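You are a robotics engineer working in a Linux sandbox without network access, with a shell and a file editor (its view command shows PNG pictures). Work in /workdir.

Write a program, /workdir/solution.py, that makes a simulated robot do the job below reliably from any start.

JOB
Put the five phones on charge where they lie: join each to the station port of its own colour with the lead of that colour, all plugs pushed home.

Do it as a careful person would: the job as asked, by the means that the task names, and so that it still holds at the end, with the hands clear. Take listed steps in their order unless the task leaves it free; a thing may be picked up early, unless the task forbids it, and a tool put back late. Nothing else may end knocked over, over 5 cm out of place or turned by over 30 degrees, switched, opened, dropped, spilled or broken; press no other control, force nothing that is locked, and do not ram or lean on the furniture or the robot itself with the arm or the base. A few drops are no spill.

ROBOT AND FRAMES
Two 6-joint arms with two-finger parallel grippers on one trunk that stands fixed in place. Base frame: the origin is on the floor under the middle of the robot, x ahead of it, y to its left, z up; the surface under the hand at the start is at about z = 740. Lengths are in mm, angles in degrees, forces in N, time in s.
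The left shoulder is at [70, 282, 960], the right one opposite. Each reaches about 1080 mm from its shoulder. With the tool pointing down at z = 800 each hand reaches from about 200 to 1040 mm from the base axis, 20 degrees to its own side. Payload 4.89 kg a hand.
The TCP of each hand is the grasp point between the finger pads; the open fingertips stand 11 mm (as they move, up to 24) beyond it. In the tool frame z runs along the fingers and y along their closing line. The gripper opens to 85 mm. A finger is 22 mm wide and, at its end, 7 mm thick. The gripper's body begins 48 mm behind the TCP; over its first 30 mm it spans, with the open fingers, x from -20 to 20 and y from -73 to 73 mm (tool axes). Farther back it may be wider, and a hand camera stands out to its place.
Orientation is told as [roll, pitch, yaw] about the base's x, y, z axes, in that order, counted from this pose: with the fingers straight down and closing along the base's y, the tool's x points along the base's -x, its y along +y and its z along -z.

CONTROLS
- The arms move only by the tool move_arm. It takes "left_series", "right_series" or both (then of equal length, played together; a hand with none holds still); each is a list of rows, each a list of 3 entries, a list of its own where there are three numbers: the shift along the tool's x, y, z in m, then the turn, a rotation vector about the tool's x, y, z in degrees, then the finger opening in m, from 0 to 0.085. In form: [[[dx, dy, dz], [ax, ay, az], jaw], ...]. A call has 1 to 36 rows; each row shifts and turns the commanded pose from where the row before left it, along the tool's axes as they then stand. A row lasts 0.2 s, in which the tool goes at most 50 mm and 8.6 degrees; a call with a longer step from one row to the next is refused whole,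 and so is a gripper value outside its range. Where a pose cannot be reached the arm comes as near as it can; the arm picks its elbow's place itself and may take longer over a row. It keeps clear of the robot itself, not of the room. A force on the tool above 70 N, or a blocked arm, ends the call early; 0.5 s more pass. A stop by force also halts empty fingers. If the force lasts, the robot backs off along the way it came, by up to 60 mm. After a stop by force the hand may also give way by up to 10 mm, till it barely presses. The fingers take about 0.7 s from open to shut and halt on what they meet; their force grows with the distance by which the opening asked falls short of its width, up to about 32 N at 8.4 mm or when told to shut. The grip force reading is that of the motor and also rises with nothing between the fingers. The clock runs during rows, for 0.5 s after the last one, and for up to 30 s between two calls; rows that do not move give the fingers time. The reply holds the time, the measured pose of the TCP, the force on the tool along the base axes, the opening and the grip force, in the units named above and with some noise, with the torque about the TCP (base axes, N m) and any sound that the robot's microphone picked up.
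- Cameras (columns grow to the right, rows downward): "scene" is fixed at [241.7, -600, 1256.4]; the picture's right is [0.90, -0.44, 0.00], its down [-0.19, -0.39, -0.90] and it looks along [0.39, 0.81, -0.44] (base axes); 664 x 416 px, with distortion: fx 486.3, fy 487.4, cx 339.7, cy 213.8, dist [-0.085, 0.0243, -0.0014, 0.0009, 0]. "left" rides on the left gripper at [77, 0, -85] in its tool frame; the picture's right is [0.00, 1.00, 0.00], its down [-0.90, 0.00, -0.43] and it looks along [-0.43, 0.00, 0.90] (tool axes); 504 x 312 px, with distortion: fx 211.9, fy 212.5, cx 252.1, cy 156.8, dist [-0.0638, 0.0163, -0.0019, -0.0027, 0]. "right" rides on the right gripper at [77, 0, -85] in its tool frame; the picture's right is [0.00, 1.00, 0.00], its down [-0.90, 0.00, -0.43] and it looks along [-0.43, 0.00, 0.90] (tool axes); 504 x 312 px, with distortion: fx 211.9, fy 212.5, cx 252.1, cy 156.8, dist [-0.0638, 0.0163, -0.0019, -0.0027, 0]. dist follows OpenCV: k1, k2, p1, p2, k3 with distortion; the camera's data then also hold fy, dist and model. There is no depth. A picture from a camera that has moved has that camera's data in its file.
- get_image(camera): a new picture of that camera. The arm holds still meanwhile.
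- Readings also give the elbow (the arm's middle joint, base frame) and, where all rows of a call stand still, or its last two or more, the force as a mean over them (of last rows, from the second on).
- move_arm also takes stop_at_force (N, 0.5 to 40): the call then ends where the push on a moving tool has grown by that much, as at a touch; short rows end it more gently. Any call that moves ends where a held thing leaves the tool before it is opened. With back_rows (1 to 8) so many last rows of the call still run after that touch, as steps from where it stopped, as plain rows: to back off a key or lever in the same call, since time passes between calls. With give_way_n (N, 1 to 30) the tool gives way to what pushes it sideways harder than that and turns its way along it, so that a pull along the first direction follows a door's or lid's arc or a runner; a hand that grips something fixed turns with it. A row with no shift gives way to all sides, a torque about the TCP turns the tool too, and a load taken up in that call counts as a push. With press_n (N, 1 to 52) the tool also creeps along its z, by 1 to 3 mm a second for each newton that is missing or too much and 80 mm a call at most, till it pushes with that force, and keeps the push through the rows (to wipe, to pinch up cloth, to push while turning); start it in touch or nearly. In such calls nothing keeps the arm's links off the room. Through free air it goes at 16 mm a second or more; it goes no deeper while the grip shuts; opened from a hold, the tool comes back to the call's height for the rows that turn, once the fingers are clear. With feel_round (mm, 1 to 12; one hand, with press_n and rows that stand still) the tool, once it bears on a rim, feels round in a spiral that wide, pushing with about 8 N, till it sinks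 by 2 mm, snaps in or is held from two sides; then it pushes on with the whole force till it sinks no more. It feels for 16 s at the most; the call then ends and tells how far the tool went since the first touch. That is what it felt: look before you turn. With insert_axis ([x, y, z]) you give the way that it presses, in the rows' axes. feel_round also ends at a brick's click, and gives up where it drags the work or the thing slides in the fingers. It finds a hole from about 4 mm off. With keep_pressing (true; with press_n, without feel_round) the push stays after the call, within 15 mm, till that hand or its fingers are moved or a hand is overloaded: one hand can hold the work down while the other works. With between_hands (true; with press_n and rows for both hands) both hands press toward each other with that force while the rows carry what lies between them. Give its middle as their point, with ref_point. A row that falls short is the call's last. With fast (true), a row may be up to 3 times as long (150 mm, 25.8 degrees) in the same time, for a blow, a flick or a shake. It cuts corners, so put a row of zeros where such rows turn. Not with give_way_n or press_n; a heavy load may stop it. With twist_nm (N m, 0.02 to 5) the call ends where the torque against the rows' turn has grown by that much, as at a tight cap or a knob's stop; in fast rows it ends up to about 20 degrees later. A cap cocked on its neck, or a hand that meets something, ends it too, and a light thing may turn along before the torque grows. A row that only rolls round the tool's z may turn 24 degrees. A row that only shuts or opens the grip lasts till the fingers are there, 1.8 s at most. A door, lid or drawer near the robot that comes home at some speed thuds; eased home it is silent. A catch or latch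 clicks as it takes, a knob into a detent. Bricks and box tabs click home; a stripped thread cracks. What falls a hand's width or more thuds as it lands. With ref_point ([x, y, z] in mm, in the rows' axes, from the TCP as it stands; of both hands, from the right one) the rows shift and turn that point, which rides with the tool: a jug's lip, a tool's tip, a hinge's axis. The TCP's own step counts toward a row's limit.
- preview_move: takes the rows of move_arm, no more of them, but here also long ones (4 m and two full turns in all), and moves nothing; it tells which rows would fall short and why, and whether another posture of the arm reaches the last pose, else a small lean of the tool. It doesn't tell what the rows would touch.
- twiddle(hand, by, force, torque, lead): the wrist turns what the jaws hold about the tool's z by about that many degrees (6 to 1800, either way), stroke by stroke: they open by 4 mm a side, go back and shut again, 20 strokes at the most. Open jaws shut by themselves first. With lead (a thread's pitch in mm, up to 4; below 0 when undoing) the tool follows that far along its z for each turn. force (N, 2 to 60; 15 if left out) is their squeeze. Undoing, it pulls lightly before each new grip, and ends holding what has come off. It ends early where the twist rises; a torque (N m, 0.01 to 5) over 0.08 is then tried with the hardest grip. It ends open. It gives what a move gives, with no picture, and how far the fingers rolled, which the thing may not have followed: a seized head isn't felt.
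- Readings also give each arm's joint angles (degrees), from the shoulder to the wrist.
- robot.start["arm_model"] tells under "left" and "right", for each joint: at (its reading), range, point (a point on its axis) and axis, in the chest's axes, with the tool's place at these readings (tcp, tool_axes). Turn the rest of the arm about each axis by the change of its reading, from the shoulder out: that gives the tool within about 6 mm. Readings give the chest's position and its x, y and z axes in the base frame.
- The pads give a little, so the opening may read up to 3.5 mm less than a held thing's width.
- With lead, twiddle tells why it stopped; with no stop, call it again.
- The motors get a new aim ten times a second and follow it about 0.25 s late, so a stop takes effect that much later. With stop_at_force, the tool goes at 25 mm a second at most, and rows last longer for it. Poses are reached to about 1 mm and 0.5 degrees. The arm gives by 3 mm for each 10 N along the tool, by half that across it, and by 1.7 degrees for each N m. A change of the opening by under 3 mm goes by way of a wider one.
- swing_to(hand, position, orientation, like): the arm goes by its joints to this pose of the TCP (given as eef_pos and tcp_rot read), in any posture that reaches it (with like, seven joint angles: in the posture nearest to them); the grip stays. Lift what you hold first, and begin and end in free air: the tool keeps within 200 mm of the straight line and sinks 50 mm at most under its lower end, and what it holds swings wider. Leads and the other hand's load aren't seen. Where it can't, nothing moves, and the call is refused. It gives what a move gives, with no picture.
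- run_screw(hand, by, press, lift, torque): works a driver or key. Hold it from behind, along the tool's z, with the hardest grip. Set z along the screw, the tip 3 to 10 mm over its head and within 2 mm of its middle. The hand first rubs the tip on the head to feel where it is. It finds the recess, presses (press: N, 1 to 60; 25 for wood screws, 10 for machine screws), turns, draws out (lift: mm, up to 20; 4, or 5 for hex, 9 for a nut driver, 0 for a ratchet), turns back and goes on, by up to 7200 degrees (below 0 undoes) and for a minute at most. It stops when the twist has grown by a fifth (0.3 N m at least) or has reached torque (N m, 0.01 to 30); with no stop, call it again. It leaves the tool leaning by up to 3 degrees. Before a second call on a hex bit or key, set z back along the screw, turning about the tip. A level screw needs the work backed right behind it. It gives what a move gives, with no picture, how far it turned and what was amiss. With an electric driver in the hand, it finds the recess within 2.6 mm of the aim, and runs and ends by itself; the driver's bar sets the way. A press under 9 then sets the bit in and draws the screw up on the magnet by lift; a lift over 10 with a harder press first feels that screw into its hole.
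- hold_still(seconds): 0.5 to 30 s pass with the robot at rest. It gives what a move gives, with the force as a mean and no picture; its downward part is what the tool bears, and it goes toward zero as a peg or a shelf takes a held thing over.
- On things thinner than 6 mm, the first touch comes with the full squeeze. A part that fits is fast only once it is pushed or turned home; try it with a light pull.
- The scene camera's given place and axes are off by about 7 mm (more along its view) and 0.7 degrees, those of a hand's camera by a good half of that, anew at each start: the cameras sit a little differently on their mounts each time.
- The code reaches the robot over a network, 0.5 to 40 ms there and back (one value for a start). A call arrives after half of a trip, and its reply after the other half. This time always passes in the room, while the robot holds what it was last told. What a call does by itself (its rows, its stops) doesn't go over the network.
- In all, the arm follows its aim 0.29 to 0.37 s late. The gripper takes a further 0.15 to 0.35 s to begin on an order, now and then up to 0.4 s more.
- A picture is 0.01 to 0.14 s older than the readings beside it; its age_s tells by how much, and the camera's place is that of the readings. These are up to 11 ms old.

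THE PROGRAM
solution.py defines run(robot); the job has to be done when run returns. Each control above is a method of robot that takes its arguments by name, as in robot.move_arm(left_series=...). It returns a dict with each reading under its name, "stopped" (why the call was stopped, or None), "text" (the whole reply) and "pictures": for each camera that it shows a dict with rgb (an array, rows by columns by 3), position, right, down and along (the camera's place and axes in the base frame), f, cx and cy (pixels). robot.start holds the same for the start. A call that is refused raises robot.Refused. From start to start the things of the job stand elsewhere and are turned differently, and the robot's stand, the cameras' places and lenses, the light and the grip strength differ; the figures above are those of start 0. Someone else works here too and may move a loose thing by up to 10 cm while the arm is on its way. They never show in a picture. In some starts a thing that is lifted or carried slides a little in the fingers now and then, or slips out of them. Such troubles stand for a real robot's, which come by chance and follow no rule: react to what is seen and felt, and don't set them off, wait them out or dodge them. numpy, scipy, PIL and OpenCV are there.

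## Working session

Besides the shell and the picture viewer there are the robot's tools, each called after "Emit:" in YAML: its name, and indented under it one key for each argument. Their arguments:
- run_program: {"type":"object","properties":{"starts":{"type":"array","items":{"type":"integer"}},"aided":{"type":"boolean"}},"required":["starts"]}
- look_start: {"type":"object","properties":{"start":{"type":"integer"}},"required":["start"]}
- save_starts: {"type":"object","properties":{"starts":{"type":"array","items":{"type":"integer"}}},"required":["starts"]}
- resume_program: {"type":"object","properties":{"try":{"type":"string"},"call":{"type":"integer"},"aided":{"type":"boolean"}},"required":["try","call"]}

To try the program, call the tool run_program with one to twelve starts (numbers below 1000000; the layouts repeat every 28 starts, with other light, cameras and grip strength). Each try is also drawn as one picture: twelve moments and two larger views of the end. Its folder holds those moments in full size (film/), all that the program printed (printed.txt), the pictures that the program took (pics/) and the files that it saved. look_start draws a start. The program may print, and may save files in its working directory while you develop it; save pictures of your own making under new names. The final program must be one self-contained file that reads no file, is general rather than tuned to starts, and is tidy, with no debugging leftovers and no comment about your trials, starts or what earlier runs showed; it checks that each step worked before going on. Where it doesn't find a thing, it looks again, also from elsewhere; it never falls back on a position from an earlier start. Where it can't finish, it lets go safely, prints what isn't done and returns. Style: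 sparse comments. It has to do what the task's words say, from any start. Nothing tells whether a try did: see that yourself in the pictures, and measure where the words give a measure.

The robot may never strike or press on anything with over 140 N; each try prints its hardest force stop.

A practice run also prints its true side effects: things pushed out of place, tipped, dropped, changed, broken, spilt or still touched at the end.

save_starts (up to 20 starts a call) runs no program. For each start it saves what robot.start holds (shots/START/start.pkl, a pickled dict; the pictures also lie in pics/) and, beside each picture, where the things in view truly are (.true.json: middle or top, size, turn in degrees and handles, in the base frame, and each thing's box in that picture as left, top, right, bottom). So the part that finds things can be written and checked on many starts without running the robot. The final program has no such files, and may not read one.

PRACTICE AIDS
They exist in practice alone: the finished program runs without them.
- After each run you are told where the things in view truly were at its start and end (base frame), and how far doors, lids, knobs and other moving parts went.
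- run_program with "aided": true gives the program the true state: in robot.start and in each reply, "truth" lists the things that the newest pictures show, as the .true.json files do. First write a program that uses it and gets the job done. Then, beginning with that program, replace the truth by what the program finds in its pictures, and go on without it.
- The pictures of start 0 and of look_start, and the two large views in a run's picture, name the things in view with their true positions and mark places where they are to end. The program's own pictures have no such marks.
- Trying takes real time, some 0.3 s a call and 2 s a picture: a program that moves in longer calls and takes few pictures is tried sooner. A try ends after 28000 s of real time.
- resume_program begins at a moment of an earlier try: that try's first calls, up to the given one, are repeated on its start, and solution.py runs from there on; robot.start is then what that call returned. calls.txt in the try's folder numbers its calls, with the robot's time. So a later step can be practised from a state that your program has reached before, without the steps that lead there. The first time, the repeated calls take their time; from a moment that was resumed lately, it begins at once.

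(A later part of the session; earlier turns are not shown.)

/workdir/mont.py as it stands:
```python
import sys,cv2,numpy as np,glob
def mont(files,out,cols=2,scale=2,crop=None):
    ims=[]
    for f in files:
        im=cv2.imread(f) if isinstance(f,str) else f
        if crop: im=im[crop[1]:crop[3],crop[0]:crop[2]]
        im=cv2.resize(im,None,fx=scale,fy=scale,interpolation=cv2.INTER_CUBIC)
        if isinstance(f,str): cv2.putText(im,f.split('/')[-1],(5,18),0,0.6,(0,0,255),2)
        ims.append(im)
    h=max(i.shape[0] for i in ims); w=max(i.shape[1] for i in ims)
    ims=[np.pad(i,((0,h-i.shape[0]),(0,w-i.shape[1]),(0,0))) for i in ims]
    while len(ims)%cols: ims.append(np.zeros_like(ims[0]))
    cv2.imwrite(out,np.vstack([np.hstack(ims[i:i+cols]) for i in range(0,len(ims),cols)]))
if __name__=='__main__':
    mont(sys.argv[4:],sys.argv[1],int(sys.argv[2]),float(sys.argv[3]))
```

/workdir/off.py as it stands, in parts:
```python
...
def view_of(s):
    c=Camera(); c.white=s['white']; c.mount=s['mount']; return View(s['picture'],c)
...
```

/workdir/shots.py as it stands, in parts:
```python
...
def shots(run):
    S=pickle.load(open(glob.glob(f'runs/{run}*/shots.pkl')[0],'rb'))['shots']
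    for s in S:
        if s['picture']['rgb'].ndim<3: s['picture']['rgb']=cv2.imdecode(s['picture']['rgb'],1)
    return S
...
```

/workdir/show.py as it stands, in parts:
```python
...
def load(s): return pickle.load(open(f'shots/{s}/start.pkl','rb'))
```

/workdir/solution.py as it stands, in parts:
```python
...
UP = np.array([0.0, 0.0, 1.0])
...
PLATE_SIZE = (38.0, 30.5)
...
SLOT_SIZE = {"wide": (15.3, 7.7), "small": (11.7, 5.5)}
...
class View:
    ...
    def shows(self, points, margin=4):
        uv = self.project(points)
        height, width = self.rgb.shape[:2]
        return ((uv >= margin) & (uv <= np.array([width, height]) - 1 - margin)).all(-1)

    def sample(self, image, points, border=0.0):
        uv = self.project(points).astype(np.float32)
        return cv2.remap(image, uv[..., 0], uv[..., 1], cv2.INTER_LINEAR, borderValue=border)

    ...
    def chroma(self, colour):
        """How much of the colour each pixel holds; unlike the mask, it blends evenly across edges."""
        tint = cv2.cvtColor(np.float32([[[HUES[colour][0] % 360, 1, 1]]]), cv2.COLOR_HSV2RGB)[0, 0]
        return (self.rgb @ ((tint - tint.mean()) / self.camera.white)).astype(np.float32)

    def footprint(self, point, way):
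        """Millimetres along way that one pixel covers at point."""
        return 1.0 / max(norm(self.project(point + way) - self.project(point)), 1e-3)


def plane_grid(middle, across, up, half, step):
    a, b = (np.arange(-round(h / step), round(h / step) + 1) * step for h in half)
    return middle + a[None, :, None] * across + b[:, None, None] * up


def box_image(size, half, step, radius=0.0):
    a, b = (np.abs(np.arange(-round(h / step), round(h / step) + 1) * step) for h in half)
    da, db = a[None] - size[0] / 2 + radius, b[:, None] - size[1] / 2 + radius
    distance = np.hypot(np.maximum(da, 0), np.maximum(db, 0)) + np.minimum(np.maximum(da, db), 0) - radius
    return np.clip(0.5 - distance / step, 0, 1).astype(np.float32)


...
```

```bash
cd /workdir; cat src/f_job.py
```

```text
HANGING = 345.0
# A lead let down along this path (distance, height of the held plug) comes to lie stretched out.
LAYING = ((50, HANGING), (60, 290), (120, 230), (200, 140), (245, 75))
# In the station's frame, from a lead's port: where it touches down, the way it is laid, the line it lies along.
LANE_END, LANE_HEADING = (-300.0, 100.0), -20.0
LANE = np.array([[0, 0], [-140, -15], [-205, 20], [-270, 115]], float)
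SIDINGS = {"left": (-385.0, -20.0), "right": (-385.0, -370.0)}


class Job:
    def __init__(self, robot):
        self.robot = robot
        self.arms = {side: Arm(robot, side) for side in HANDS}
        self.parked = set()
        self.station = None
        self.last_seen = {}
        self.aside = {}
        self.setbacks = dict.fromkeys(HUES, 0)

    # Moving about

    def park(self, arm):
        if arm.side not in self.parked:
            rest = [500, arm.sign * 400, TABLE_Z + 290]
            arm.follow([(self.risen(arm, 210), None), (rest, tool_axes())], jaw=85, step=48)
            self.parked.add(arm.side)

    def risen(self, arm, height):
        return arm.aim + UP * max(0.0, TABLE_Z + height - arm.aim[2])

    def use(self, side):
        for other in self.arms.values():
            if other.side != side:
                self.park(other)
        self.parked.discard(side)
        return self.arms[side]

    def arm_for(self, *places):
        """The arm that has less far to reach; the one at work keeps a small preference."""
        def reach(side):
            arm = self.arms[side]
            beyond = arm.sign * places[0][1] < 25 - CROSSING
            return max(norm((place - arm.shoulder)[:2]) for place in places) + 40 * (side in self.parked) + 1000 * beyond
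        return self.use(min(HANDS, key=reach))

    def fly(self, arm, position, axes, jaw=None):
        """Goes to a pose, keeping the fingers above phones and leads on the way."""
        height = TABLE_Z + 125
        poses = [(position, axes)]
        if position[2] < height:
            poses.insert(0, (np.array([position[0], position[1], height]), axes))
        if arm.aim[2] < height - 3:
            poses.insert(0, (self.risen(arm, 125), None))
        return arm.follow(poses, jaw=jaw, step=45, rest=1) and norm(arm.position - position) < 6

    def look_down(self, arm, place, height, lean=-11):
        axes = tool_axes(self.station.heading, lean)
        self.fly(arm, np.array([place[0], place[1], TABLE_Z + height]) - axes @ CAMERA_PLACE, axes, jaw=85)
        return arm.look()

    # Finding things

    def find_station(self):
        for arm in self.arms.values():
            arm.camera.white = measure_white(View(self.robot.start["pictures"][arm.side], arm.camera))
        plates, views = {}, []
        for x, y, z, lean in ((580, 220, 960, 32), (520, 320, 1000, 25), (640, 160, 930, 38)):
            for arm in self.arms.values():
                arm.move([x, 60 + arm.sign * y, z], tool_axes(0, lean), rest=1)
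                views.append(arm.look())
            plates = find_plates(views)
            if len(plates) == len(HUES):
                break
        log("plates", plates)  #DBG
        if not plates:
            return False
        low, high = (pick(place[1] for place in plates.values()) for pick in (min, max))
        divide = float(np.clip(30.0, low + 150, high - 150))
        found = {}
        for shift in (0, 35):
            for side, span in (("left", (divide, high + 30)), ("right", (low, divide))):
                for key, (place, count) in survey(self.use(side), plates, np.add(span, shift)).items():
                    found.setdefault(key, []).append((place, count ** 2))
            if len(found) == 2 * len(HUES):
                break
        slots = {key: np.average([p for p, _ in seen], 0, [w for _, w in seen]) for key, seen in found.items()}
        for (_, kind), place in slots.items():
            place[2] = TABLE_Z + SLOT_RISE[kind]
        if sum(kind == "wide" for _, kind in slots) >= 2:
            self.station = Station(slots)
        return self.station is not None

    def refind_phone(self, key):
        station, slot = self.station, self.station.slots[key]
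        arm = self.arm_for(slot)
        for yaw, lean in ((0, 32), (20, 24), (-20, 24)):
            self.fly(arm, *viewpoint(slot - UP * 12, 190, station.heading + yaw, lean), jaw=85)
            view = arm.look()
            pixel = find_slot(view, *key, slot, station.across, (5, 5))
            place = view.at_height(pixel, slot[2]) if pixel is not None else find_phone([view], key[0], slot, station.across)
            log("phone", key, slot, place)  #DBG
            if place is not None:
                change = station.local(place) - station.local(slot)
                if abs(change[0]) > 1.2 or abs(change[1]) > 0.5:
                    station.slots[key] = place
                return

    def settle_phone(self, key):
        """Eases a phone that juts out of its cradle back against the stop."""
        station = self.station
        if station.standing_out(key) > 2.5:
            arm, home = self.arm_for(station.slots[key]), station.slots[key] + station.inward * station.standing_out(key)
            grip = UP * (FINGER_REACH - 5) - station.inward * FINGER_HALF
            start = station.slots[key] + grip - station.inward * 10
            if self.fly(arm, start, tool_axes(station.heading), jaw=0):
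                arm.move(home + grip + station.inward, step=2.5, stop_at_force=6)
                arm.move(start, step=10)
                station.slots[key] = home
            self.refind_phone(key)

    def map_leads(self, colours):
        """For each lead the points that it covers in front of the station, and whether another lies over it."""
        station = self.station
        middle = station.at(-185, 30, 3)
        view = self.look_down(self.arm_for(middle), middle, 380, -9)
        grid = plane_grid(middle, station.inward, station.across, (174, 400), 1.5)
        free, points, covered = ~station.hides(view, grid), {}, {}
        masks = {colour: view.sample(view.mask(colour), grid) * free for colour in HUES}
        for colour in colours:
            labels, _ = ndimage.label(masks[colour] > 0.25, np.ones((3, 3)))
            pieces = np.flatnonzero(np.bincount(labels.ravel())[1:] > 20) + 1
            own = np.isin(labels, pieces)
            others = sum(mask for other, mask in masks.items() if other != colour) > 0.25
            bridges = ndimage.binary_dilation(own, iterations=8) & ndimage.binary_dilation(others, iterations=4)
            joined, _ = ndimage.label(own | bridges, np.ones((3, 3)))
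            covered[colour] = len(np.unique(joined[own])) < len(pieces)
            points[colour] = station.local(grid[own])[:, :2]
            blur = ndimage.gaussian_filter(masks[colour], 4)
            if blur.max() > 0.45 and colour not in self.aside:
                self.last_seen[colour, "wide"] = grid[np.unravel_index(blur.argmax(), blur.shape)]
        return points, covered

    def locate(self, key, destination):
        """Gives the arm, the plug and a view of it from straight above, or None."""
        station, colour = self.station, key[0]
        port = station.local(station.slots[colour, "wide"])[1]
        stops = [(station.at(-110, port + 40), 260), (station.at(-280, port + 40), 260)]
        stops += [(station.at(x, y), 280) for x in (-90, -320) for y in (-200, 20, 240)]
        if key in self.last_seen:
            stops.insert(0, (self.last_seen[key], 205))
        for _ in range(12):
            if not stops:
                break
            place, height = stops.pop(0)
            place = place - station.inward * max(0.0, station.local(place)[0] + 25)
            arm = self.arm_for(place, destination)
            view = self.look_down(arm, place, height)
            plugs = find_plugs(view, colour, place + station.inward * 0.1 * height, (0.6 * height, 1.1 * height), station.hides)
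            self.last_seen.update({(colour, kind): plug.middle for kind, plug in plugs.items()})
            plug = plugs.get(key[1])
            if plug is not None:
                if height < 250 and norm((plug.middle - place)[:2]) < (25 if station.among_loops(place) else 50):
                    return arm, plug, view
                stops.insert(0, (plug.middle, 205))
        return None

    def gaps(self, keys):
        """Looks down on these slots, two at a time: how far each plug stands out, or None if it is not there."""
        station, gaps = self.station, {}
        keys = sorted(keys, key=lambda key: station.slots[key][1])
        while keys:
            near = [key for key in keys if norm(station.slots[key] - station.slots[keys[0]]) < 90]
            place = station.at(-55, np.mean([station.local(station.slots[key])[1] for key in near]))
            view = self.look_down(self.arm_for(place), place, 235, 10)
            gaps.update({key: seating_gap(view, station.seated_plug(key)) for key in near})
            keys = [key for key in keys if key not in near]
        return gaps

    # Handling plugs

    def take(self, arm, grasp, overhead):
        """Looks again from close by and takes the plug; gives the hold, or None."""
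        station, plug = self.station, grasp.plug
        height = 85 if station.among_loops(plug.middle) else 38
        if not self.fly(arm, grasp.above(height), grasp.axes, jaw=60):
            return None
        plug = measure_plug([overhead, arm.look()], plug)
        if plug is None:
            return None
        grasp = grasp.renewed(plug)
        if grasp.clearance(station) < 1.0 or not self.close_on(arm, grasp, height):
            return None
        # The pads square the plug up; its height, pitch and lengthwise place stay as they lay.
        side = arm.axes[:, 1] * np.sign(arm.axes[:, 1] @ grasp.flat[:, 1])
        ahead = grasp.frame[:, 0] - side * (grasp.frame[:, 0] @ side)
        ahead /= norm(ahead)
        middle = plug.middle - side * ((plug.middle - arm.position) @ side)
        held = Plug(plug.colour, plug.kind, middle, np.stack([ahead, side, np.cross(ahead, side)], 1))
        sound = grasp.fit_to_insert and abs(arm.width - plug.shape.width - 0.6) < 1.6
        sound = sound and arm.position[2] - grasp.position[2] < 2.2
        if sound:
            seen = fit_plug([arm.look()], held, (3, 1, 0, 0, 0, 0), (0.8, 0.5))
            offset = (seen.middle - held.middle) @ held.axes
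            log("in hand", offset, seen.misfit)  #DBG
            if seen.misfit < 0.1:
                sound = abs(offset[0]) < 3.0 and abs(offset[1]) < 2.0
                held = held.shifted([0, 0.6 * offset[1], 0, 0, 0, 0])
        return Hold(arm, held, sound)

    def close_on(self, arm, grasp, height):
        """Narrows the fingers at this height, comes down gently and grips; says whether they hold something."""
        above = grasp.above(height)
        arm.follow([(above, grasp.axes)] * 3 + [(grasp.above(20), None)], jaw=grasp.opening, step=12, rest=2)
        arm.move(grasp.position, step=6, stop_at_force=4)
        if arm.stopped:
            arm.move(arm.aim + UP * 0.4)
        short = arm.position[2] - grasp.position[2]
        if 0.7 < short < 1.8 and not arm.stopped:
            arm.move(arm.aim - UP * 0.8, step=6, stop_at_force=4)
        if short < 4.0:
            arm.grip(0, 3)
            log("gripped %.1f short %.1f" % (arm.width, arm.position[2] - grasp.position[2]))  #DBG
            if 2.0 < arm.width < grasp.plug.shape.width + 2.5:
                return True
        self.let_go(arm, max(grasp.opening, arm.width + 4), height)
        return False

    def take_seated(self, key, gap):
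        plug = self.station.seated_plug(key).shifted([-gap, 0, 0, 0, 0, 0])
        arm, grasp = self.arm_for(plug.middle), Grasp(plug, GRIP_LEANS[key[1]][0], GRIP_BEHIND[key[1]] + 2, 3.5)
        if self.fly(arm, grasp.above(60), grasp.axes, jaw=grasp.opening) and self.close_on(arm, grasp, 60):
            return Hold(arm, plug, False)
        return None

    def let_go(self, arm, opening, rise=45):
        arm.grip(opening, 2)
        arm.move(arm.aim - arm.aim_axes[:, 2] * rise, step=15)

    def put_down(self, hold, place, heading):
        arm, rest = hold.arm, lying(*hold.key, place, heading).middle
        position, axes = hold.pose(rest, heading)
        position[2] = max(position[2], TABLE_Z + 0.8 - (gripper_points(arm.width) @ axes.T)[:, 2].min())
        arm.move(position + UP * 12, axes, step=20)
        arm.move(position, step=5, stop_at_force=3)
        self.let_go(arm, hold.shape.width + 10)
        self.last_seen[hold.key] = rest

    def hang_and_lay(self, hold, end, heading):
        """Lifts the whole lead clear and lets it down stretched out, its free plug first, at end."""
        arm, station = hold.arm, self.station
        other = (hold.key[0], OTHER_END[hold.key[1]])
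        x, y, _ = station.local(self.last_seen.get(other, hold.plug().middle))
        top = station.at(np.clip(x, -360, -110), y, HANGING)
        arm.follow([(arm.aim - arm.aim_axes[:, 2] * 15, None), hold.pose(top, hold.plug().heading)], step=25)
        if hold.lost():
            return False
        path = [hold.pose(end + turn("z", heading) @ [along, 0, height], heading) for along, height in LAYING]
        arm.glide(*path[0])
        self.last_seen[other] = end + station.inward * 30
        if not hold.lost():
            arm.follow(path[1:], step=22)
        return not hold.lost()

    def swing_round(self, hold, goal, heading):
        """Carries the second plug of a lead over whatever is plugged in already, turning it as it goes."""
        arm, station = hold.arm, self.station
        plug, height = hold.plug(), SLOT_RISE["small"] + 28
        x, y, _ = station.local(plug.middle)
        half_turned = heading + 0.6 * (wrap(plug.heading - station.heading) - wrap(heading - station.heading))
        poses = [(arm.aim - arm.aim_axes[:, 2] * 15, None),
                 hold.pose(station.at(min(x + 45, -95), y, height), half_turned),
                 hold.pose(station.at(min(goal[0], -95), goal[1], height), heading),
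                 hold.pose(station.at(*goal, height), heading)]
        arm.follow(poses, step=20)
        return not hold.lost()

    def push(self, hold, newtons, seconds, far_enough, **options):
        """Pushes the plug toward its slot till the force is there; gives the depth of its nose."""
        arm, station = hold.arm, self.station

        def depth():
            return (hold.plug().points([hold.shape.tip, 0, 0]) - station.slots[hold.key]) @ station.inward

        for _ in range(4):
            before = depth()
            arm.press(station.inward, newtons, seconds, **options)
            log("    nose", (hold.plug().points([hold.shape.tip, 0, 0]) - station.slots[hold.key]) @ station.axes)  #DBG
            if options or -arm.force @ station.inward > 0.75 * newtons or not before + 0.4 < depth() < far_enough:
                break
        return depth()

    def insert(self, hold):
        """Pushes the plug home. A light first push tells whether its nose has found the slot, a snap that it is in."""
        arm, station, shape = hold.arm, self.station, hold.shape
        position, axes = hold.pose(station.slots[hold.key] - station.inward * (shape.tip + 2), station.heading)
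        arm.move(position - station.inward * 12, axes, step=15)
        seen = fit_plug([arm.look()], hold.plug(), (3, 1, 0, 0, 0, 0), (0.8, 0.5), rear_only=True)  #DBG
        log("before insert", seen and (seen.middle - hold.plug().middle) @ hold.plug().axes, seen and seen.misfit)  #DBG
        for feel in ({}, {"feel_round": 4}):
            arm.move(position, axes, step=3, rest=2)
            for _ in range(2):
                miss = (arm.position - position) @ station.axes * [0, 1, 1]
                if norm(miss) < 0.6:
                    break
                arm.move(arm.aim - station.axes @ miss * 0.7, step=4, rest=1)
            snaps = arm.snaps
            depth = self.push(hold, 7, 1.4, 2.0) if not hold.lost() else 0.0
            if feel and depth < 1.6 and not hold.lost():
                depth = self.push(hold, 12, 1.2, 2.0, **feel)
            if depth > 1.6:
                for newtons in (15, 19):
                    depth = self.push(hold, newtons, 1.6, shape.nose + 4)
                    if arm.snaps > snaps:
                        self.let_go(arm, shape.width + 8)
                        station.seated.add(hold.key)
                        self.setbacks[hold.key[0]] = 0
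                        return True
            arm.move(arm.aim - station.inward * (max(depth, 0) + 8), step=3, rest=1)
            if hold.lost():
                break
        arm.move(arm.aim - station.inward * 15, step=8)
        return False

    # The job

    def pick(self, key, destination, most_clutter):
        found = self.locate(key, destination)
        if found is None:
            return None
        arm, plug, view = found
        grasp, clutter = plan_grasp(arm, plug, view, self.station)
        log("grasp", plug, grasp and grasp.options, clutter)  #DBG
        return self.take(arm, grasp, view) if grasp is not None and clutter <= most_clutter else None

    def choose_lead(self, loose):
        """The loose lead to handle next, and whether its lane is free."""
        station = self.station
        points, covered = self.map_leads(loose)
        line = np.vstack([np.linspace(a, b, 20) for a, b in zip(LANE, LANE[1:])])
        blockers = {}
        for colour in loose:
            lane = cKDTree(line + station.local(station.slots[colour, "wide"])[:2])
            blockers[colour] = {c for c in loose if c != colour and (lane.query(points[c])[0] < 32).sum() > 8}

        def freed(gone):
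            more = {colour for colour in loose if blockers[colour] <= gone} - gone
            return freed(gone | more) if more else len(gone)

        def cost(colour):
            blocked = bool(blockers[colour])
            return (100 * (blocked and colour in self.aside) + 12 * covered[colour] + 10 * blocked
                    + 7 * self.setbacks[colour] - freed({colour}) - 0.1 * sum(colour in b for b in blockers.values()))

        colour = min(loose, key=cost)
        log("blockers", blockers, "covered", [c for c in loose if covered[c]], "->", colour)  #DBG
        return colour, not blockers[colour]

    def lay_in_lane(self, hold):
        """Lays a lead out from its port and plugs it in there, or else leaves the plug ready for a better grip."""
        station = self.station
        port = station.local(station.slots[hold.key])[1]
        if self.hang_and_lay(hold, station.at(LANE_END[0], port + LANE_END[1]), station.heading + LANE_HEADING):
            if not (hold.sound and self.insert(hold)) and not hold.lost():
                self.put_down(hold, station.at(-75, port), station.heading)

    def lay_aside(self, hold):
        station, side = self.station, hold.arm.side
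        x, y = SIDINGS[side]
        end = station.at(x, y - 50 * hold.arm.sign * (side in self.aside.values()))
        if self.hang_and_lay(hold, end, station.heading + 90):
            self.put_down(hold, end + station.across * 300, station.heading + 90)
            self.aside[hold.key[0]] = side

    def start_lead(self, loose):
        """Plugs one more lead into the station, or clears the way for that."""
        colour, lane_free = self.choose_lead(loose)
        port, setbacks = self.station.slots[colour, "wide"], self.setbacks[colour]
        log("=== start", colour, lane_free, setbacks, "t %.0f" % max(a.reply["clock"] for a in self.arms.values()))  #DBG
        key = (colour, "small" if setbacks % 3 == 2 else "wide")
        hold = self.pick(key, port, 6 + 25 * setbacks)
        if hold is None or key[1] == "small":
            self.setbacks[colour] += 1
        if hold is not None:
            was_aside = self.aside.pop(colour, None)
            no_choice = was_aside or hold.arm.side in self.aside.values()
            if key[1] == "wide" and hold.forward and (lane_free or no_choice):
                self.lay_in_lane(hold)
            else:
                self.lay_aside(hold)
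        return colour, hold

    def finish_lead(self, key):
        """Plugs in the free end of a lead whose other end is seated."""
        station, colour = self.station, key[0]
        log("=== finish", key, self.setbacks[colour], "t %.0f" % max(a.reply["clock"] for a in self.arms.values()))  #DBG
        if key[1] == "small":
            self.refind_phone(key)
            self.settle_phone(key)
        slot = station.local(station.slots[key])
        hold = self.pick(key, station.slots[key], 4 + 10 * self.setbacks[colour])
        if hold is None:
            self.setbacks[colour] += 1
            if key[1] == "small" and self.setbacks[colour] % 2 == 0:
                return colour, self.start_over(colour)
            return colour, None
        if hold.sound and self.swing_round(hold, (slot[0] - hold.shape.tip - 24, slot[1]), station.heading):
            if self.insert(hold):
                return colour, hold
        if not hold.lost():
            side = 1 if key[1] == "small" else -1
            anchor = station.local(station.slots[colour, OTHER_END[key[1]]])[1]
            place, heading = (-215, anchor + 85 * side), station.heading + 90 * side
            if self.swing_round(hold, place, heading):
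                self.put_down(hold, station.at(*place), heading)
        return colour, hold

    def start_over(self, colour):
        """Unplugs a lead from the station and lays it out anew."""
        key = (colour, "wide")
        hold = self.take_seated(key, 0.0)
        if hold is not None:
            self.station.seated.discard(key)
            hold.arm.move(hold.arm.aim - self.station.inward * 35, step=3)
            self.last_seen.pop((colour, "small"), None)
            self.lay_in_lane(hold)
        return hold

    def inspect(self, keys):
        """Checks these slots, pushes home what stands out; says whether all was well."""
        station, well = self.station, True
        for key, gap in self.gaps(keys).items():
            if gap is None:
                well = well and key not in station.seated
                station.seated.discard(key)
                continue
            station.seated.add(key)
            if gap > 1.8:
                well = False
                hold = self.take_seated(key, gap)
                if hold is None:
                    station.seated.discard(key)
                else:
                    self.push(hold, 15, 2.0, hold.shape.nose + 4)
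                    self.let_go(hold.arm, hold.shape.width + 8)
        return well

    def order(self):
        """From left to right, but a lead that spans another's slots waits for it and comes to lie over it."""
        slots = self.station.slots
        spans = {colour: sorted(self.station.local(slots[colour, kind])[1] for kind in SHAPES)
                 for colour in HUES if all((colour, kind) in slots for kind in SHAPES)}
        return sorted(spans, key=lambda colour: -spans[colour][0])

    def plug_all(self):
        station, order = self.station, self.order()
        for colour in order:
            self.settle_phone((colour, "small"))
        pops, rounds = 0, dict.fromkeys(order, 0)
        for _ in range(60):
            if max(a.reply["clock"] for a in self.arms.values()) > 800: return  #DBG
            colours = [colour for colour in order if rounds[colour] < 7]
            missing = [(colour, kind) for colour in colours for kind in SHAPES if (colour, kind) not in station.seated]
            loose = [colour for colour in colours if all((colour, kind) in missing for kind in SHAPES)]
            if not missing:
                if self.inspect(station.seated):
                    return
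                continue
            colour, hold = self.start_lead(loose) if loose else self.finish_lead(missing[0])
            rounds[colour] += 1
            if hold is not None and hold.key not in station.seated and hold.arm.jaw == 0:
                log("LOST", hold.key)  #DBG
                self.last_seen[hold.key] = hold.plug().middle
                self.let_go(hold.arm, 30, 30)
                if norm(self.last_seen[hold.key] - station.slots[hold.key]) < 50:
                    self.inspect([hold.key])
            if sum(arm.pops for arm in self.arms.values()) > pops:
                pops = sum(arm.pops for arm in self.arms.values())
                self.inspect(station.seated)

    def finish(self):
        for arm in self.arms.values():
            self.park(arm)


def run(robot):
    job = Job(robot)
    try:
        if job.find_station():
            job.plug_all()
        job.finish()
    finally:
        dump()  #DBG
    seated = job.station.seated if job.station else set()
    missing = [f"{kind} {colour} plug" for colour in HUES for kind in SHAPES if (colour, kind) not in seated]
    print("Not plugged in: " + ", ".join(missing) if missing else "All five phones are on charge.")
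```

```bash
cd /workdir; cat off.py brief.sh shots.py; ls runs | tail -20; ls runs/012_start2
```

```text
from solution import *
from shots import shots
import re,glob
def view_of(s):
    c=Camera(); c.white=s['white']; c.mount=s['mount']; return View(s['picture'],c)
def station_of(run):
    slots={}
    for l in open(glob.glob(f'runs/{run}*/printed.txt')[0]):
        m=re.match(r"\s+slot \('(\w+)', '(\w+)'\) \[(.*)\] (\d+)",l)
        if m and int(m[4])>=2: slots.setdefault((m[1],m[2]),[]).append((np.array(m[3].split(),float),int(m[4])**2))
    return Station({k:np.average([p for p,_ in v],0,[w for _,w in v]) for k,v in slots.items()})
def closes(run):
    """(overhead idx, close idx, plug) for each grasp"""
    out=[];last=None;pend=None
    for l in open(glob.glob(f'runs/{run}*/printed.txt')[0]):
        m=re.match(r"\s+shot (\d+)",l)
        if m:
            if pend: out.append((last,int(m[1]),pend)); pend=None
            last=int(m[1])
        if l.startswith('==='): pend=None
        m=re.match(r"grasp <(\w+) (\w+) \[(.*)\] h(\S+)",l)
        if m: pend=lying(m[1],m[2],np.array(m[3].split(),float),float(m[4]))
    return out
#!/bin/bash
d=$(ls -d runs/$1 | head -1); f=$d/log.txt; [ -f $f ] || f=$d/printed.txt
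grep -E "===|heard|grasp|gripped|in hand|close|stopped|Not|All five|LOST|blockers|Error|Trace|File|reach|left the|${3:-zzzz}" $f | cut -c1-${2:-170}
import pickle,sys,cv2,numpy as np
from mont import mont
import glob
def shots(run):
    S=pickle.load(open(glob.glob(f'runs/{run}*/shots.pkl')[0],'rb'))['shots']
    for s in S:
        if s['picture']['rgb'].ndim<3: s['picture']['rgb']=cv2.imdecode(s['picture']['rgb'],1)
    return S
def sm(run,idx,out='v/a.png',cols=3,scale=1.3,crop=None):
    S=shots(run); ims=[]
    for i in idx:
        im=np.ascontiguousarray(S[i]['picture']['rgb'][...,::-1])
        if crop: im=im[crop[1]:crop[3],crop[0]:crop[2]]
        im=cv2.resize(im,None,fx=scale,fy=scale,interpolation=cv2.INTER_CUBIC); cv2.putText(im,str(i),(5,18),0,0.6,(0,0,255),2); ims.append(im)
    mont(ims,out,cols,1)
if __name__=='__main__':
    a=sys.argv; crop=eval(a[5]) if len(a)>5 else None
    sm(a[1],eval(a[2]),'v/a.png',int(a[3]),float(a[4]),crop)
005_start1
006_start3
007_start3
008_start3
009_start3
010_start3
011_start27
011_start3
012_start0
012_start10
012_start11
012_start12
012_start13
012_start2
012_start4
012_start5
012_start6
012_start7
012_start8
012_start9
calls.txt
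film
film.png
pics
printed.txt
shots.pkl
solution.py
```

```bash
cd /workdir; head -60 runs/012_start2/printed.txt | cut -c1-200; grep -c "mount" runs/012_start*/printed.txt
```

```text
  l 6 rows  -> [579.2 278.8 959.3] [0.1, -32.1, -0.2] F[-0.3  0.1  0.5] w85.2 t2.0  
  shot 0 left 
  r 6 rows  -> [ 580.6 -161.3  959.1] [0.1, -31.9, 0.1] F[-0.1  0.5  0.2] w85.3 t4.0  
  shot 1 right 
plates {'red': array([828., 222., 772.]), 'orange': array([828., -28., 772.]), 'yellow': array([828., 346., 772.]), 'green': array([828.,  96., 772.]), 'blue': array([ 828., -152.,  772.])}
  r 7 rows  -> [ 500.3 -401.3 1026.8] [0.5, -0.2, 0.2] F[0.2 0.  0.9] w85.3 t7.5  
  l 7 rows  -> [775.4 352.  882.9] [-0.1, -28.0, 25.1] F[-0.1 -0.6  0.7] w85.2 t9.7  
  shot 2 left 
  l 5 rows  -> [749.5 357.9 864.6] [0.2, -44.1, -0.1] F[-0.2  0.1 -0.7] w85.2 t11.4  
  shot 3 left 
  l 6 rows  -> [767.6 278.3 870.6] [-33.6, -25.6, 16.0] F[0.5 0.7 0.3] w85.2 t13.4  
  shot 4 left 
  l 6 rows  -> [804.  203.3 898. ] [0.0, -7.9, 0.0] F[-0.1  0.4  0.5] w85.2 t15.4  
  shot 5 left 
  l 6 rows  -> [769.1 128.9 869.7] [33.7, -25.8, -16.1] F[ 0.  -0.7  0.7] w85.2 t17.4  
  shot 6 left 
  l 6 rows  -> [750.5  47.5 864.3] [-0.1, -43.8, 0.1] F[0.3 0.  1.3] w85.2 t19.4  
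  shot 7 left 
  l 5 rows  -> [776.4  53.9 883.4] [-0.1, -28.0, -25.0] F[ 0.   0.3 -0.2] w85.2 t21.2  
  shot 8 left 
  l 12 rows  -> [ 498.9  399.  1034. ] [-0.2, -0.1, -0.1] F[0.  0.1 0.3] w85.2 t25.6  
  r 12 rows  -> [ 778.  -127.3  882.2] [-0.1, -27.9, -25.0] F[ 0.7 -0.7  0.8] w85.3 t28.7  
  shot 9 right 
  r 5 rows  -> [ 750.1 -143.2  864.8] [0.2, -43.9, -0.2] F[ 0.7 -1.  -0.8] w85.3 t30.5  
  shot 10 right 
  r 6 rows  -> [ 768.  -120.3  870.8] [33.7, -25.5, -16.2] F[ 0.2  0.3 -0.7] w85.3 t32.5  
  shot 11 right 
  r 6 rows  -> [802.2 -60.9 897. ] [-0.1, -7.8, 0.1] F[ 0.4 -0.8 -0.1] w85.3 t34.5  
  shot 12 right 
  r 6 rows  -> [768.1  -3.  869.4] [-33.5, -25.6, 16.1] F[-0.2  0.3  0.3] w85.3 t36.5  
  shot 13 right 
  r 6 rows  -> [750.3  20.6 864.5] [0.0, -44.0, -0.3] F[ 0.7  0.4 -0.3] w85.3 t38.5  
  shot 14 right 
  r 5 rows  -> [775.3   5.2 882.6] [-0.1, -27.9, 25.0] F[ 0.5 -0.2 -0.1] w85.3 t40.2  
  shot 15 right 
right mount [ 0.22 -5.72 -6.69 -0.02 -0.25  0.09] rms 0.176
    slot ('blue', 'small') [810.12  31.77 808.53] 3
    slot ('blue', 'wide') [ 821.05 -154.51  771.61] 7
    slot ('green', 'small') [808.72 154.83 809.  ] 1
    slot ('green', 'wide') [820.2   93.42 771.71] 6
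    slot ('orange', 'small') [810.74 -92.29 808.52] 6
    slot ('orange', 'wide') [820.77 -30.44 771.6 ] 7
    slot ('red', 'wide') [819.64 216.86 771.83] 3
    slot ('yellow', 'wide') [818.81 339.05 772.01] 2
  r 13 rows  -> [ 499.3 -397.5 1029.3] [0.1, -0.4, 0.0] F[-1.2  0.  -1. ] w85.3 t47.0  
  l 9 rows  -> [776.1 389.6 882.8] [0.0, -27.8, 24.9] F[-0.2  0.1  0.3] w85.2 t49.5  
  shot 16 left 
  l 5 rows  -> [750.3 394.4 863.9] [0.2, -44.0, -0.1] F[-0.9 -0.1 -1. ] w85.2 t51.3  
  shot 17 left 
  l 6 rows  -> [769.3 313.2 870.9] [-33.6, -25.7, 16.1] F[0.1 0.  0.7] w85.2 t53.3  
  shot 18 left 
  l 6 rows  -> [803.1 237.9 898.1] [-0.1, -8.1, 0.0] F[-0.8  1.5 -0.4] w85.2 t55.3  
  shot 19 left 
  l 6 rows  -> [768.  162.3 869.2] [33.5, -25.7, -16.2] F[ 0.   0.  -0.5] w85.2 t57.2  
  shot 20 left 
  l 6 rows  -> [749.2  82.3 863.6] [0.2, -44.0, -0.2] F[ 0.  -0.2  0.7] w85.2 t59.2  
  shot 21 left 
  l 5 rows  -> [776.6  88.8 882.8] [0.0, -27.9, -24.8] F[ 0.4 -0.1 -0.6] w85.2 t61.0  
  shot 22 left 
  l 11 rows  -> [ 500.3  400.3 1027.8] [-0.3, -0.2, 0.1] F[0.3 0.5 1. ] w85.2 t64.7  
runs/012_start0/printed.txt:2
runs/012_start10/printed.txt:2
runs/012_start11/printed.txt:2
runs/012_start12/printed.txt:2
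runs/012_start13/printed.txt:2
runs/012_start2/printed.txt:2
runs/012_start4/printed.txt:4
runs/012_start5/printed.txt:2
runs/012_start6/printed.txt:4
runs/012_start7/printed.txt:2
runs/012_start8/printed.txt:4
runs/012_start9/printed.txt:2
```

```bash
cd /workdir; cat > t4.py <<'E'
from off import *
import solution as S
run='012_start2/'
def shots_of(run):
    import pickle
    Sh=pickle.load(open(f'runs/{run}/shots.pkl','rb'))['shots']
    for s in Sh:
        if s['picture']['rgb'].ndim<3: s['picture']['rgb']=cv2.imdecode(s['picture']['rgb'],1)
    return Sh
Sh=shots_of('012_start2')
plates={'red': np.array([828., 222., 772.]), 'orange': np.array([828., -28., 772.]), 'yellow': np.array([828., 346., 772.]), 'green': np.array([828.,  96., 772.]), 'blue': np.array([ 828., -152.,  772.])}
views=[view_of(s) for s in Sh[2:9]]
print(Sh[2]['white'],Sh[9]['white'])
def best(view,colour,kind,guess,across,search):
    step=.25
    half = (PLATE_SIZE[0] / 2 + 3, PLATE_SIZE[1] / 2 + 3)
    template = box_image(PLATE_SIZE, half, step, 4.0) - box_image(SLOT_SIZE[kind], half, step)
    blur = np.array([view.footprint(guess, UP), view.footprint(guess, across)])
    template = ndimage.gaussian_filter(template, 0.7 * blur / step, mode="nearest")
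    grid = plane_grid(guess, across, UP, np.add(half, search), step)
    scores = cv2.matchTemplate(view.sample(view.chroma(colour), grid), template, cv2.TM_CCOEFF_NORMED)
    row, column = np.unravel_index(np.argmax(scores), scores.shape)
    return scores.max().round(3), (grid[row + template.shape[0] // 2, column + template.shape[1] // 2]-guess).round(1), blur.round(2)
for i,v in enumerate(views):
    for c,p in plates.items():
        if v.shows(p): print(i+2,c,*best(v,c,'wide',p,np.eye(3)[1],(25,25)))
E
python3 t4.py; for s in 4 6 8; do grep -E "plates|mount|slot \(" runs/012_start$s/printed.txt | cut -c1-220; done
```

```text
[1.1  1.01 0.89] [1.13 1.   0.87]
2 red 0.941 [  0.  -11.2 -14.8] [1.08 0.7 ]
2 yellow 0.937 [  0.   -2.5 -17. ] [1.37 1.01]
3 red 0.957 [  0.   -9.8 -10. ] [1.12 1.07]
3 yellow 0.962 [  0.   -4.5 -11.2] [1.13 1.01]
3 green 0.413 [ 0.  -9.2 -9. ] [1.08 1.1 ]
4 red 0.95 [  0.  -12.5 -14. ] [1.28 1.11]
4 orange 0.916 [  0.  -24.  -11.8] [1.46 2.09]
4 yellow 0.942 [  0.   -3.5 -15.2] [1.12 0.85]
4 green 0.946 [  0.  -18.  -12.8] [1.37 1.55]
4 blue 0.751 [  0.  -25.  -10.2] [1.54 2.65]
5 red 0.377 [ 0.  -9.2 25. ] [2.15 1.08]
5 orange 0.767 [  0. -25. -25.] [1.19 1.18]
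5 yellow 0.429 [  0.  -23.8  -5.2] [1.57 1.16]
5 green 0.679 [  0. -14. -25.] [1.73 1.11]
6 red 0.94 [  0.    7.  -13.8] [1.3  1.23]
6 orange 0.653 [  0.   -4.2 -10.5] [0.9  0.65]
6 yellow 0.936 [  0.   18.5 -15.5] [1.4  1.73]
6 green 0.95 [  0.   -0.2 -12. ] [1.16 0.89]
7 red 0.945 [  0.    7.2 -13.2] [1.12 1.13]
7 orange 0.97 [  0.   -5.5 -10.8] [1.13 1.03]
7 green 0.952 [  0.    0.8 -12. ] [1.13 1.03]
7 blue 0.952 [  0.  -10.2  -9.2] [1.11 1.11]
8 red 0.838 [  0.    7.5 -18.8] [0.94 0.62]
8 orange 0.945 [  0.   -9.  -15.8] [1.43 1.31]
8 green 0.932 [  0.   -0.5 -17. ] [1.33 0.91]
8 blue 0.901 [  0.  -15.2 -14.2] [1.49 1.89]
plates {'red': array([880., 266., 772.]), 'orange': array([880.,  12., 772.]), 'yellow': array([880., 394., 772.]), 'green': array([880., 140., 772.]), 'blue': array([ 880., -114.,  772.])}
left mount [-1.26 -1.12  2.5   0.45  0.13  0.17] rms 0.132
    slot ('blue', 'small') [859.33  81.47 808.74] 2
    slot ('blue', 'wide') [ 869.8  -104.94  771.92] 3
    slot ('green', 'small') [859.55 205.53 808.9 ] 3
    slot ('green', 'wide') [869.83 143.29 772.1 ] 5
    slot ('orange', 'small') [858.62 -42.11 809.  ] 1
    slot ('orange', 'wide') [869.73  19.27 771.94] 4
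    slot ('red', 'small') [860.04 453.49 809.  ] 1
    slot ('red', 'wide') [869.97 267.34 772.09] 6
    slot ('yellow', 'small') [859.86 329.48 809.03] 3
    slot ('yellow', 'wide') [870.15 391.33 772.11] 4
right mount [-1.45 -3.36 -7.65 -0.43 -0.06  0.64] rms 0.109
    slot ('blue', 'small') [859.72  81.22 808.79] 2
    slot ('blue', 'wide') [ 870.63 -104.91  771.57] 7
    slot ('green', 'small') [859.66 204.97 809.  ] 1
    slot ('green', 'wide') [871.   143.68 771.59] 5
    slot ('orange', 'small') [860.37 -42.69 808.6 ] 6
    slot ('orange', 'wide') [870.73  19.24 771.63] 7
    slot ('red', 'wide') [870.77 267.74 771.87] 3
left mount [-1.27 -0.65  2.83  0.56  0.1   0.13] rms 0.146
    slot ('blue', 'small') [860.32  81.38 808.66] 2
    slot ('blue', 'wide') [ 869.69 -104.76  772.12] 2
    slot ('green', 'small') [860.38 205.56 808.66] 3
    slot ('green', 'wide') [870.2  143.16 771.94] 5
    slot ('orange', 'small') [859.54 -42.53 809.  ] 1
    slot ('orange', 'wide') [869.82  19.07 772.07] 3
    slot ('red', 'small') [859.74 453.46 809.14] 3
    slot ('red', 'wide') [870.21 267.25 771.97] 5
    slot ('yellow', 'small') [860.02 329.43 808.99] 3
    slot ('yellow', 'wide') [870.21 391.26 772.  ] 5
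right mount [-0.8  -3.38 -7.71 -0.38 -0.24  0.62] rms 0.121
    slot ('blue', 'small') [860.3   81.4  808.44] 4
    slot ('blue', 'wide') [ 869.95 -104.86  771.8 ] 7
    slot ('green', 'small') [859.07 204.32 809.  ] 1
    slot ('green', 'wide') [870.47 143.1  771.67] 6
    slot ('orange', 'small') [859.86 -42.63 808.63] 6
    slot ('orange', 'wide') [870.31  19.11 771.66] 7
    slot ('red', 'wide') [870.56 266.82 771.73] 3
plates {'red': array([768., 226., 772.]), 'orange': array([768., -16., 772.]), 'yellow': array([768., 348., 772.]), 'green': array([768., 104., 772.]), 'blue': array([ 768., -136.,  772.])}
left mount [-4.33  3.39 -5.69  0.14 -0.35 -0.02] rms 0.092
    slot ('blue', 'small') [759.91  32.09 808.79] 2
    slot ('blue', 'wide') [ 770.3  -154.77  771.8 ] 3
    slot ('green', 'small') [759.52 156.25 809.03] 5
    slot ('green', 'wide') [770.01  93.97 771.96] 5
    slot ('orange', 'small') [759.3  -91.96 809.  ] 1
    slot ('orange', 'wide') [770.08 -30.2  771.87] 5
    slot ('red', 'small') [759.78 404.36 809.  ] 1
    slot ('red', 'wide') [769.69 218.08 772.03] 7
    slot ('yellow', 'small') [759.37 280.21 809.07] 4
    slot ('yellow', 'wide') [769.57 342.06 772.08] 5
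right mount [ 3.99 -1.49  0.33  0.3  -0.43  0.1 ] rms 0.102
    slot ('blue', 'small') [758.96  32.19 808.69] 3
    slot ('green', 'small') [758.34 155.64 809.  ] 1
    slot ('green', 'wide') [769.    93.87 771.95] 6
    slot ('orange', 'small') [759.21 -91.97 808.6 ] 6
    slot ('red', 'wide') [768.84 217.56 772.1 ] 3
    slot ('yellow', 'wide') [769.02 342.16 771.97] 2
left mount [-3.9   3.26 -5.43  0.19 -0.44  0.03] rms 0.143
    slot ('blue', 'small') [758.18  32.69 809.  ] 1
    slot ('blue', 'wide') [ 768.9  -153.34  771.85] 3
    slot ('green', 'small') [759.35 156.2  808.78] 4
    slot ('green', 'wide') [769.61  93.99 771.82] 5
    slot ('orange', 'small') [758.14 -90.79 809.  ] 1
    slot ('orange', 'wide') [769.3  -29.8  771.76] 4
    slot ('red', 'small') [758.92 404.32 809.02] 3
    slot ('red', 'wide') [769.92 218.12 771.6 ] 7
    slot ('yellow', 'small') [759.69 280.31 808.77] 5
    slot ('yellow', 'wide') [769.71 342.12 771.72] 5
right mount [ 4.12 -1.31  0.21  0.4  -0.48  0.08] rms 0.129
    slot ('blue', 'small') [759.1   32.12 808.45] 6
    slot ('green', 'small') [757.92 155.77 808.95] 2
    slot ('green', 'wide') [769.14  93.88 771.62] 6
    slot ('orange', 'small') [759.17 -92.08 808.56] 6
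    slot ('orange', 'wide') [769.14 -30.16 771.63] 7
    slot ('red', 'wide') [769.19 218.03 771.69] 4
    slot ('yellow', 'small') [757.9  278.94 809.  ] 1
    slot ('yellow', 'wide') [768.52 340.47 772.  ] 2
plates {'red': array([716., 216., 772.]), 'orange': array([716., -36., 772.]), 'yellow': array([716., 340., 772.]), 'green': array([716.,  90., 772.]), 'blue': array([ 716., -158.,  772.])}
left mount [ 1.5   2.94  7.23  0.45  0.12 -0.28] rms 0.079
    slot ('blue', 'small') [709.59  32.24 808.84] 3
    slot ('blue', 'wide') [ 719.9  -153.82  771.89] 3
    slot ('green', 'small') [702.53 156.41 808.85] 5
    slot ('green', 'wide') [719.91  94.02 771.83] 4
    slot ('orange', 'small') [709.36 -91.61 809.  ] 1
    slot ('orange', 'wide') [719.83 -29.92 771.84] 4
    slot ('red', 'small') [708.91 403.75 809.  ] 1
    slot ('red', 'wide') [719.82 218.1  771.84] 6
    slot ('yellow', 'small') [709.47 280.27 808.91] 4
    slot ('yellow', 'wide') [719.61 341.86 771.95] 5
right mount [ 3.04  4.95  2.36 -0.19  0.49 -0.79] rms 0.122
    slot ('blue', 'small') [709.39  32.61 808.51] 2
    slot ('blue', 'wide') [ 720.06 -153.64  771.44] 6
    slot ('green', 'small') [701.06 156.07 809.  ] 1
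    slot ('green', 'wide') [719.76  94.65 771.54] 6
    slot ('orange', 'small') [710.06 -91.46 808.31] 6
    slot ('orange', 'wide') [719.98 -29.43 771.44] 7
    slot ('red', 'wide') [719.29 218.37 771.75] 3
    slot ('yellow', 'wide') [718.78 341.14 772.01] 2
left mount [ 1.99  2.93  7.06  0.38  0.13 -0.29] rms 0.129
    slot ('blue', 'small') [709.41  32.86 809.  ] 1
    slot ('blue', 'wide') [ 720.63 -154.08  771.91] 3
    slot ('green', 'small') [702.81 156.74 808.95] 4
    slot ('green', 'wide') [720.27  94.34 771.94] 4
    slot ('orange', 'small') [709.82 -91.32 809.  ] 1
    slot ('orange', 'wide') [720.43 -29.84 771.91] 3
    slot ('red', 'small') [709.55 404.62 808.95] 3
    slot ('red', 'wide') [720.04 218.48 772.01] 6
    slot ('yellow', 'small') [709.72 280.68 808.96] 5
    slot ('yellow', 'wide') [719.78 342.45 772.07] 5
right mount [ 3.33  4.67  2.28 -0.18  0.41 -0.83] rms 0.116
    slot ('blue', 'small') [709.47  32.78 808.11] 6
    slot ('blue', 'wide') [ 719.53 -153.41  771.47] 6
    slot ('green', 'small') [699.52 155.31 809.  ] 1
    slot ('green', 'wide') [719.44  94.61 771.22] 6
    slot ('orange', 'small') [709.65 -91.43 808.15] 6
    slot ('orange', 'wide') [719.6  -29.45 771.21] 7
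    slot ('red', 'wide') [718.65 217.76 771.58] 3
    slot ('yellow', 'small') [706.8  277.79 809.  ] 1
    slot ('yellow', 'wide') [718.1  339.77 771.97] 2
```

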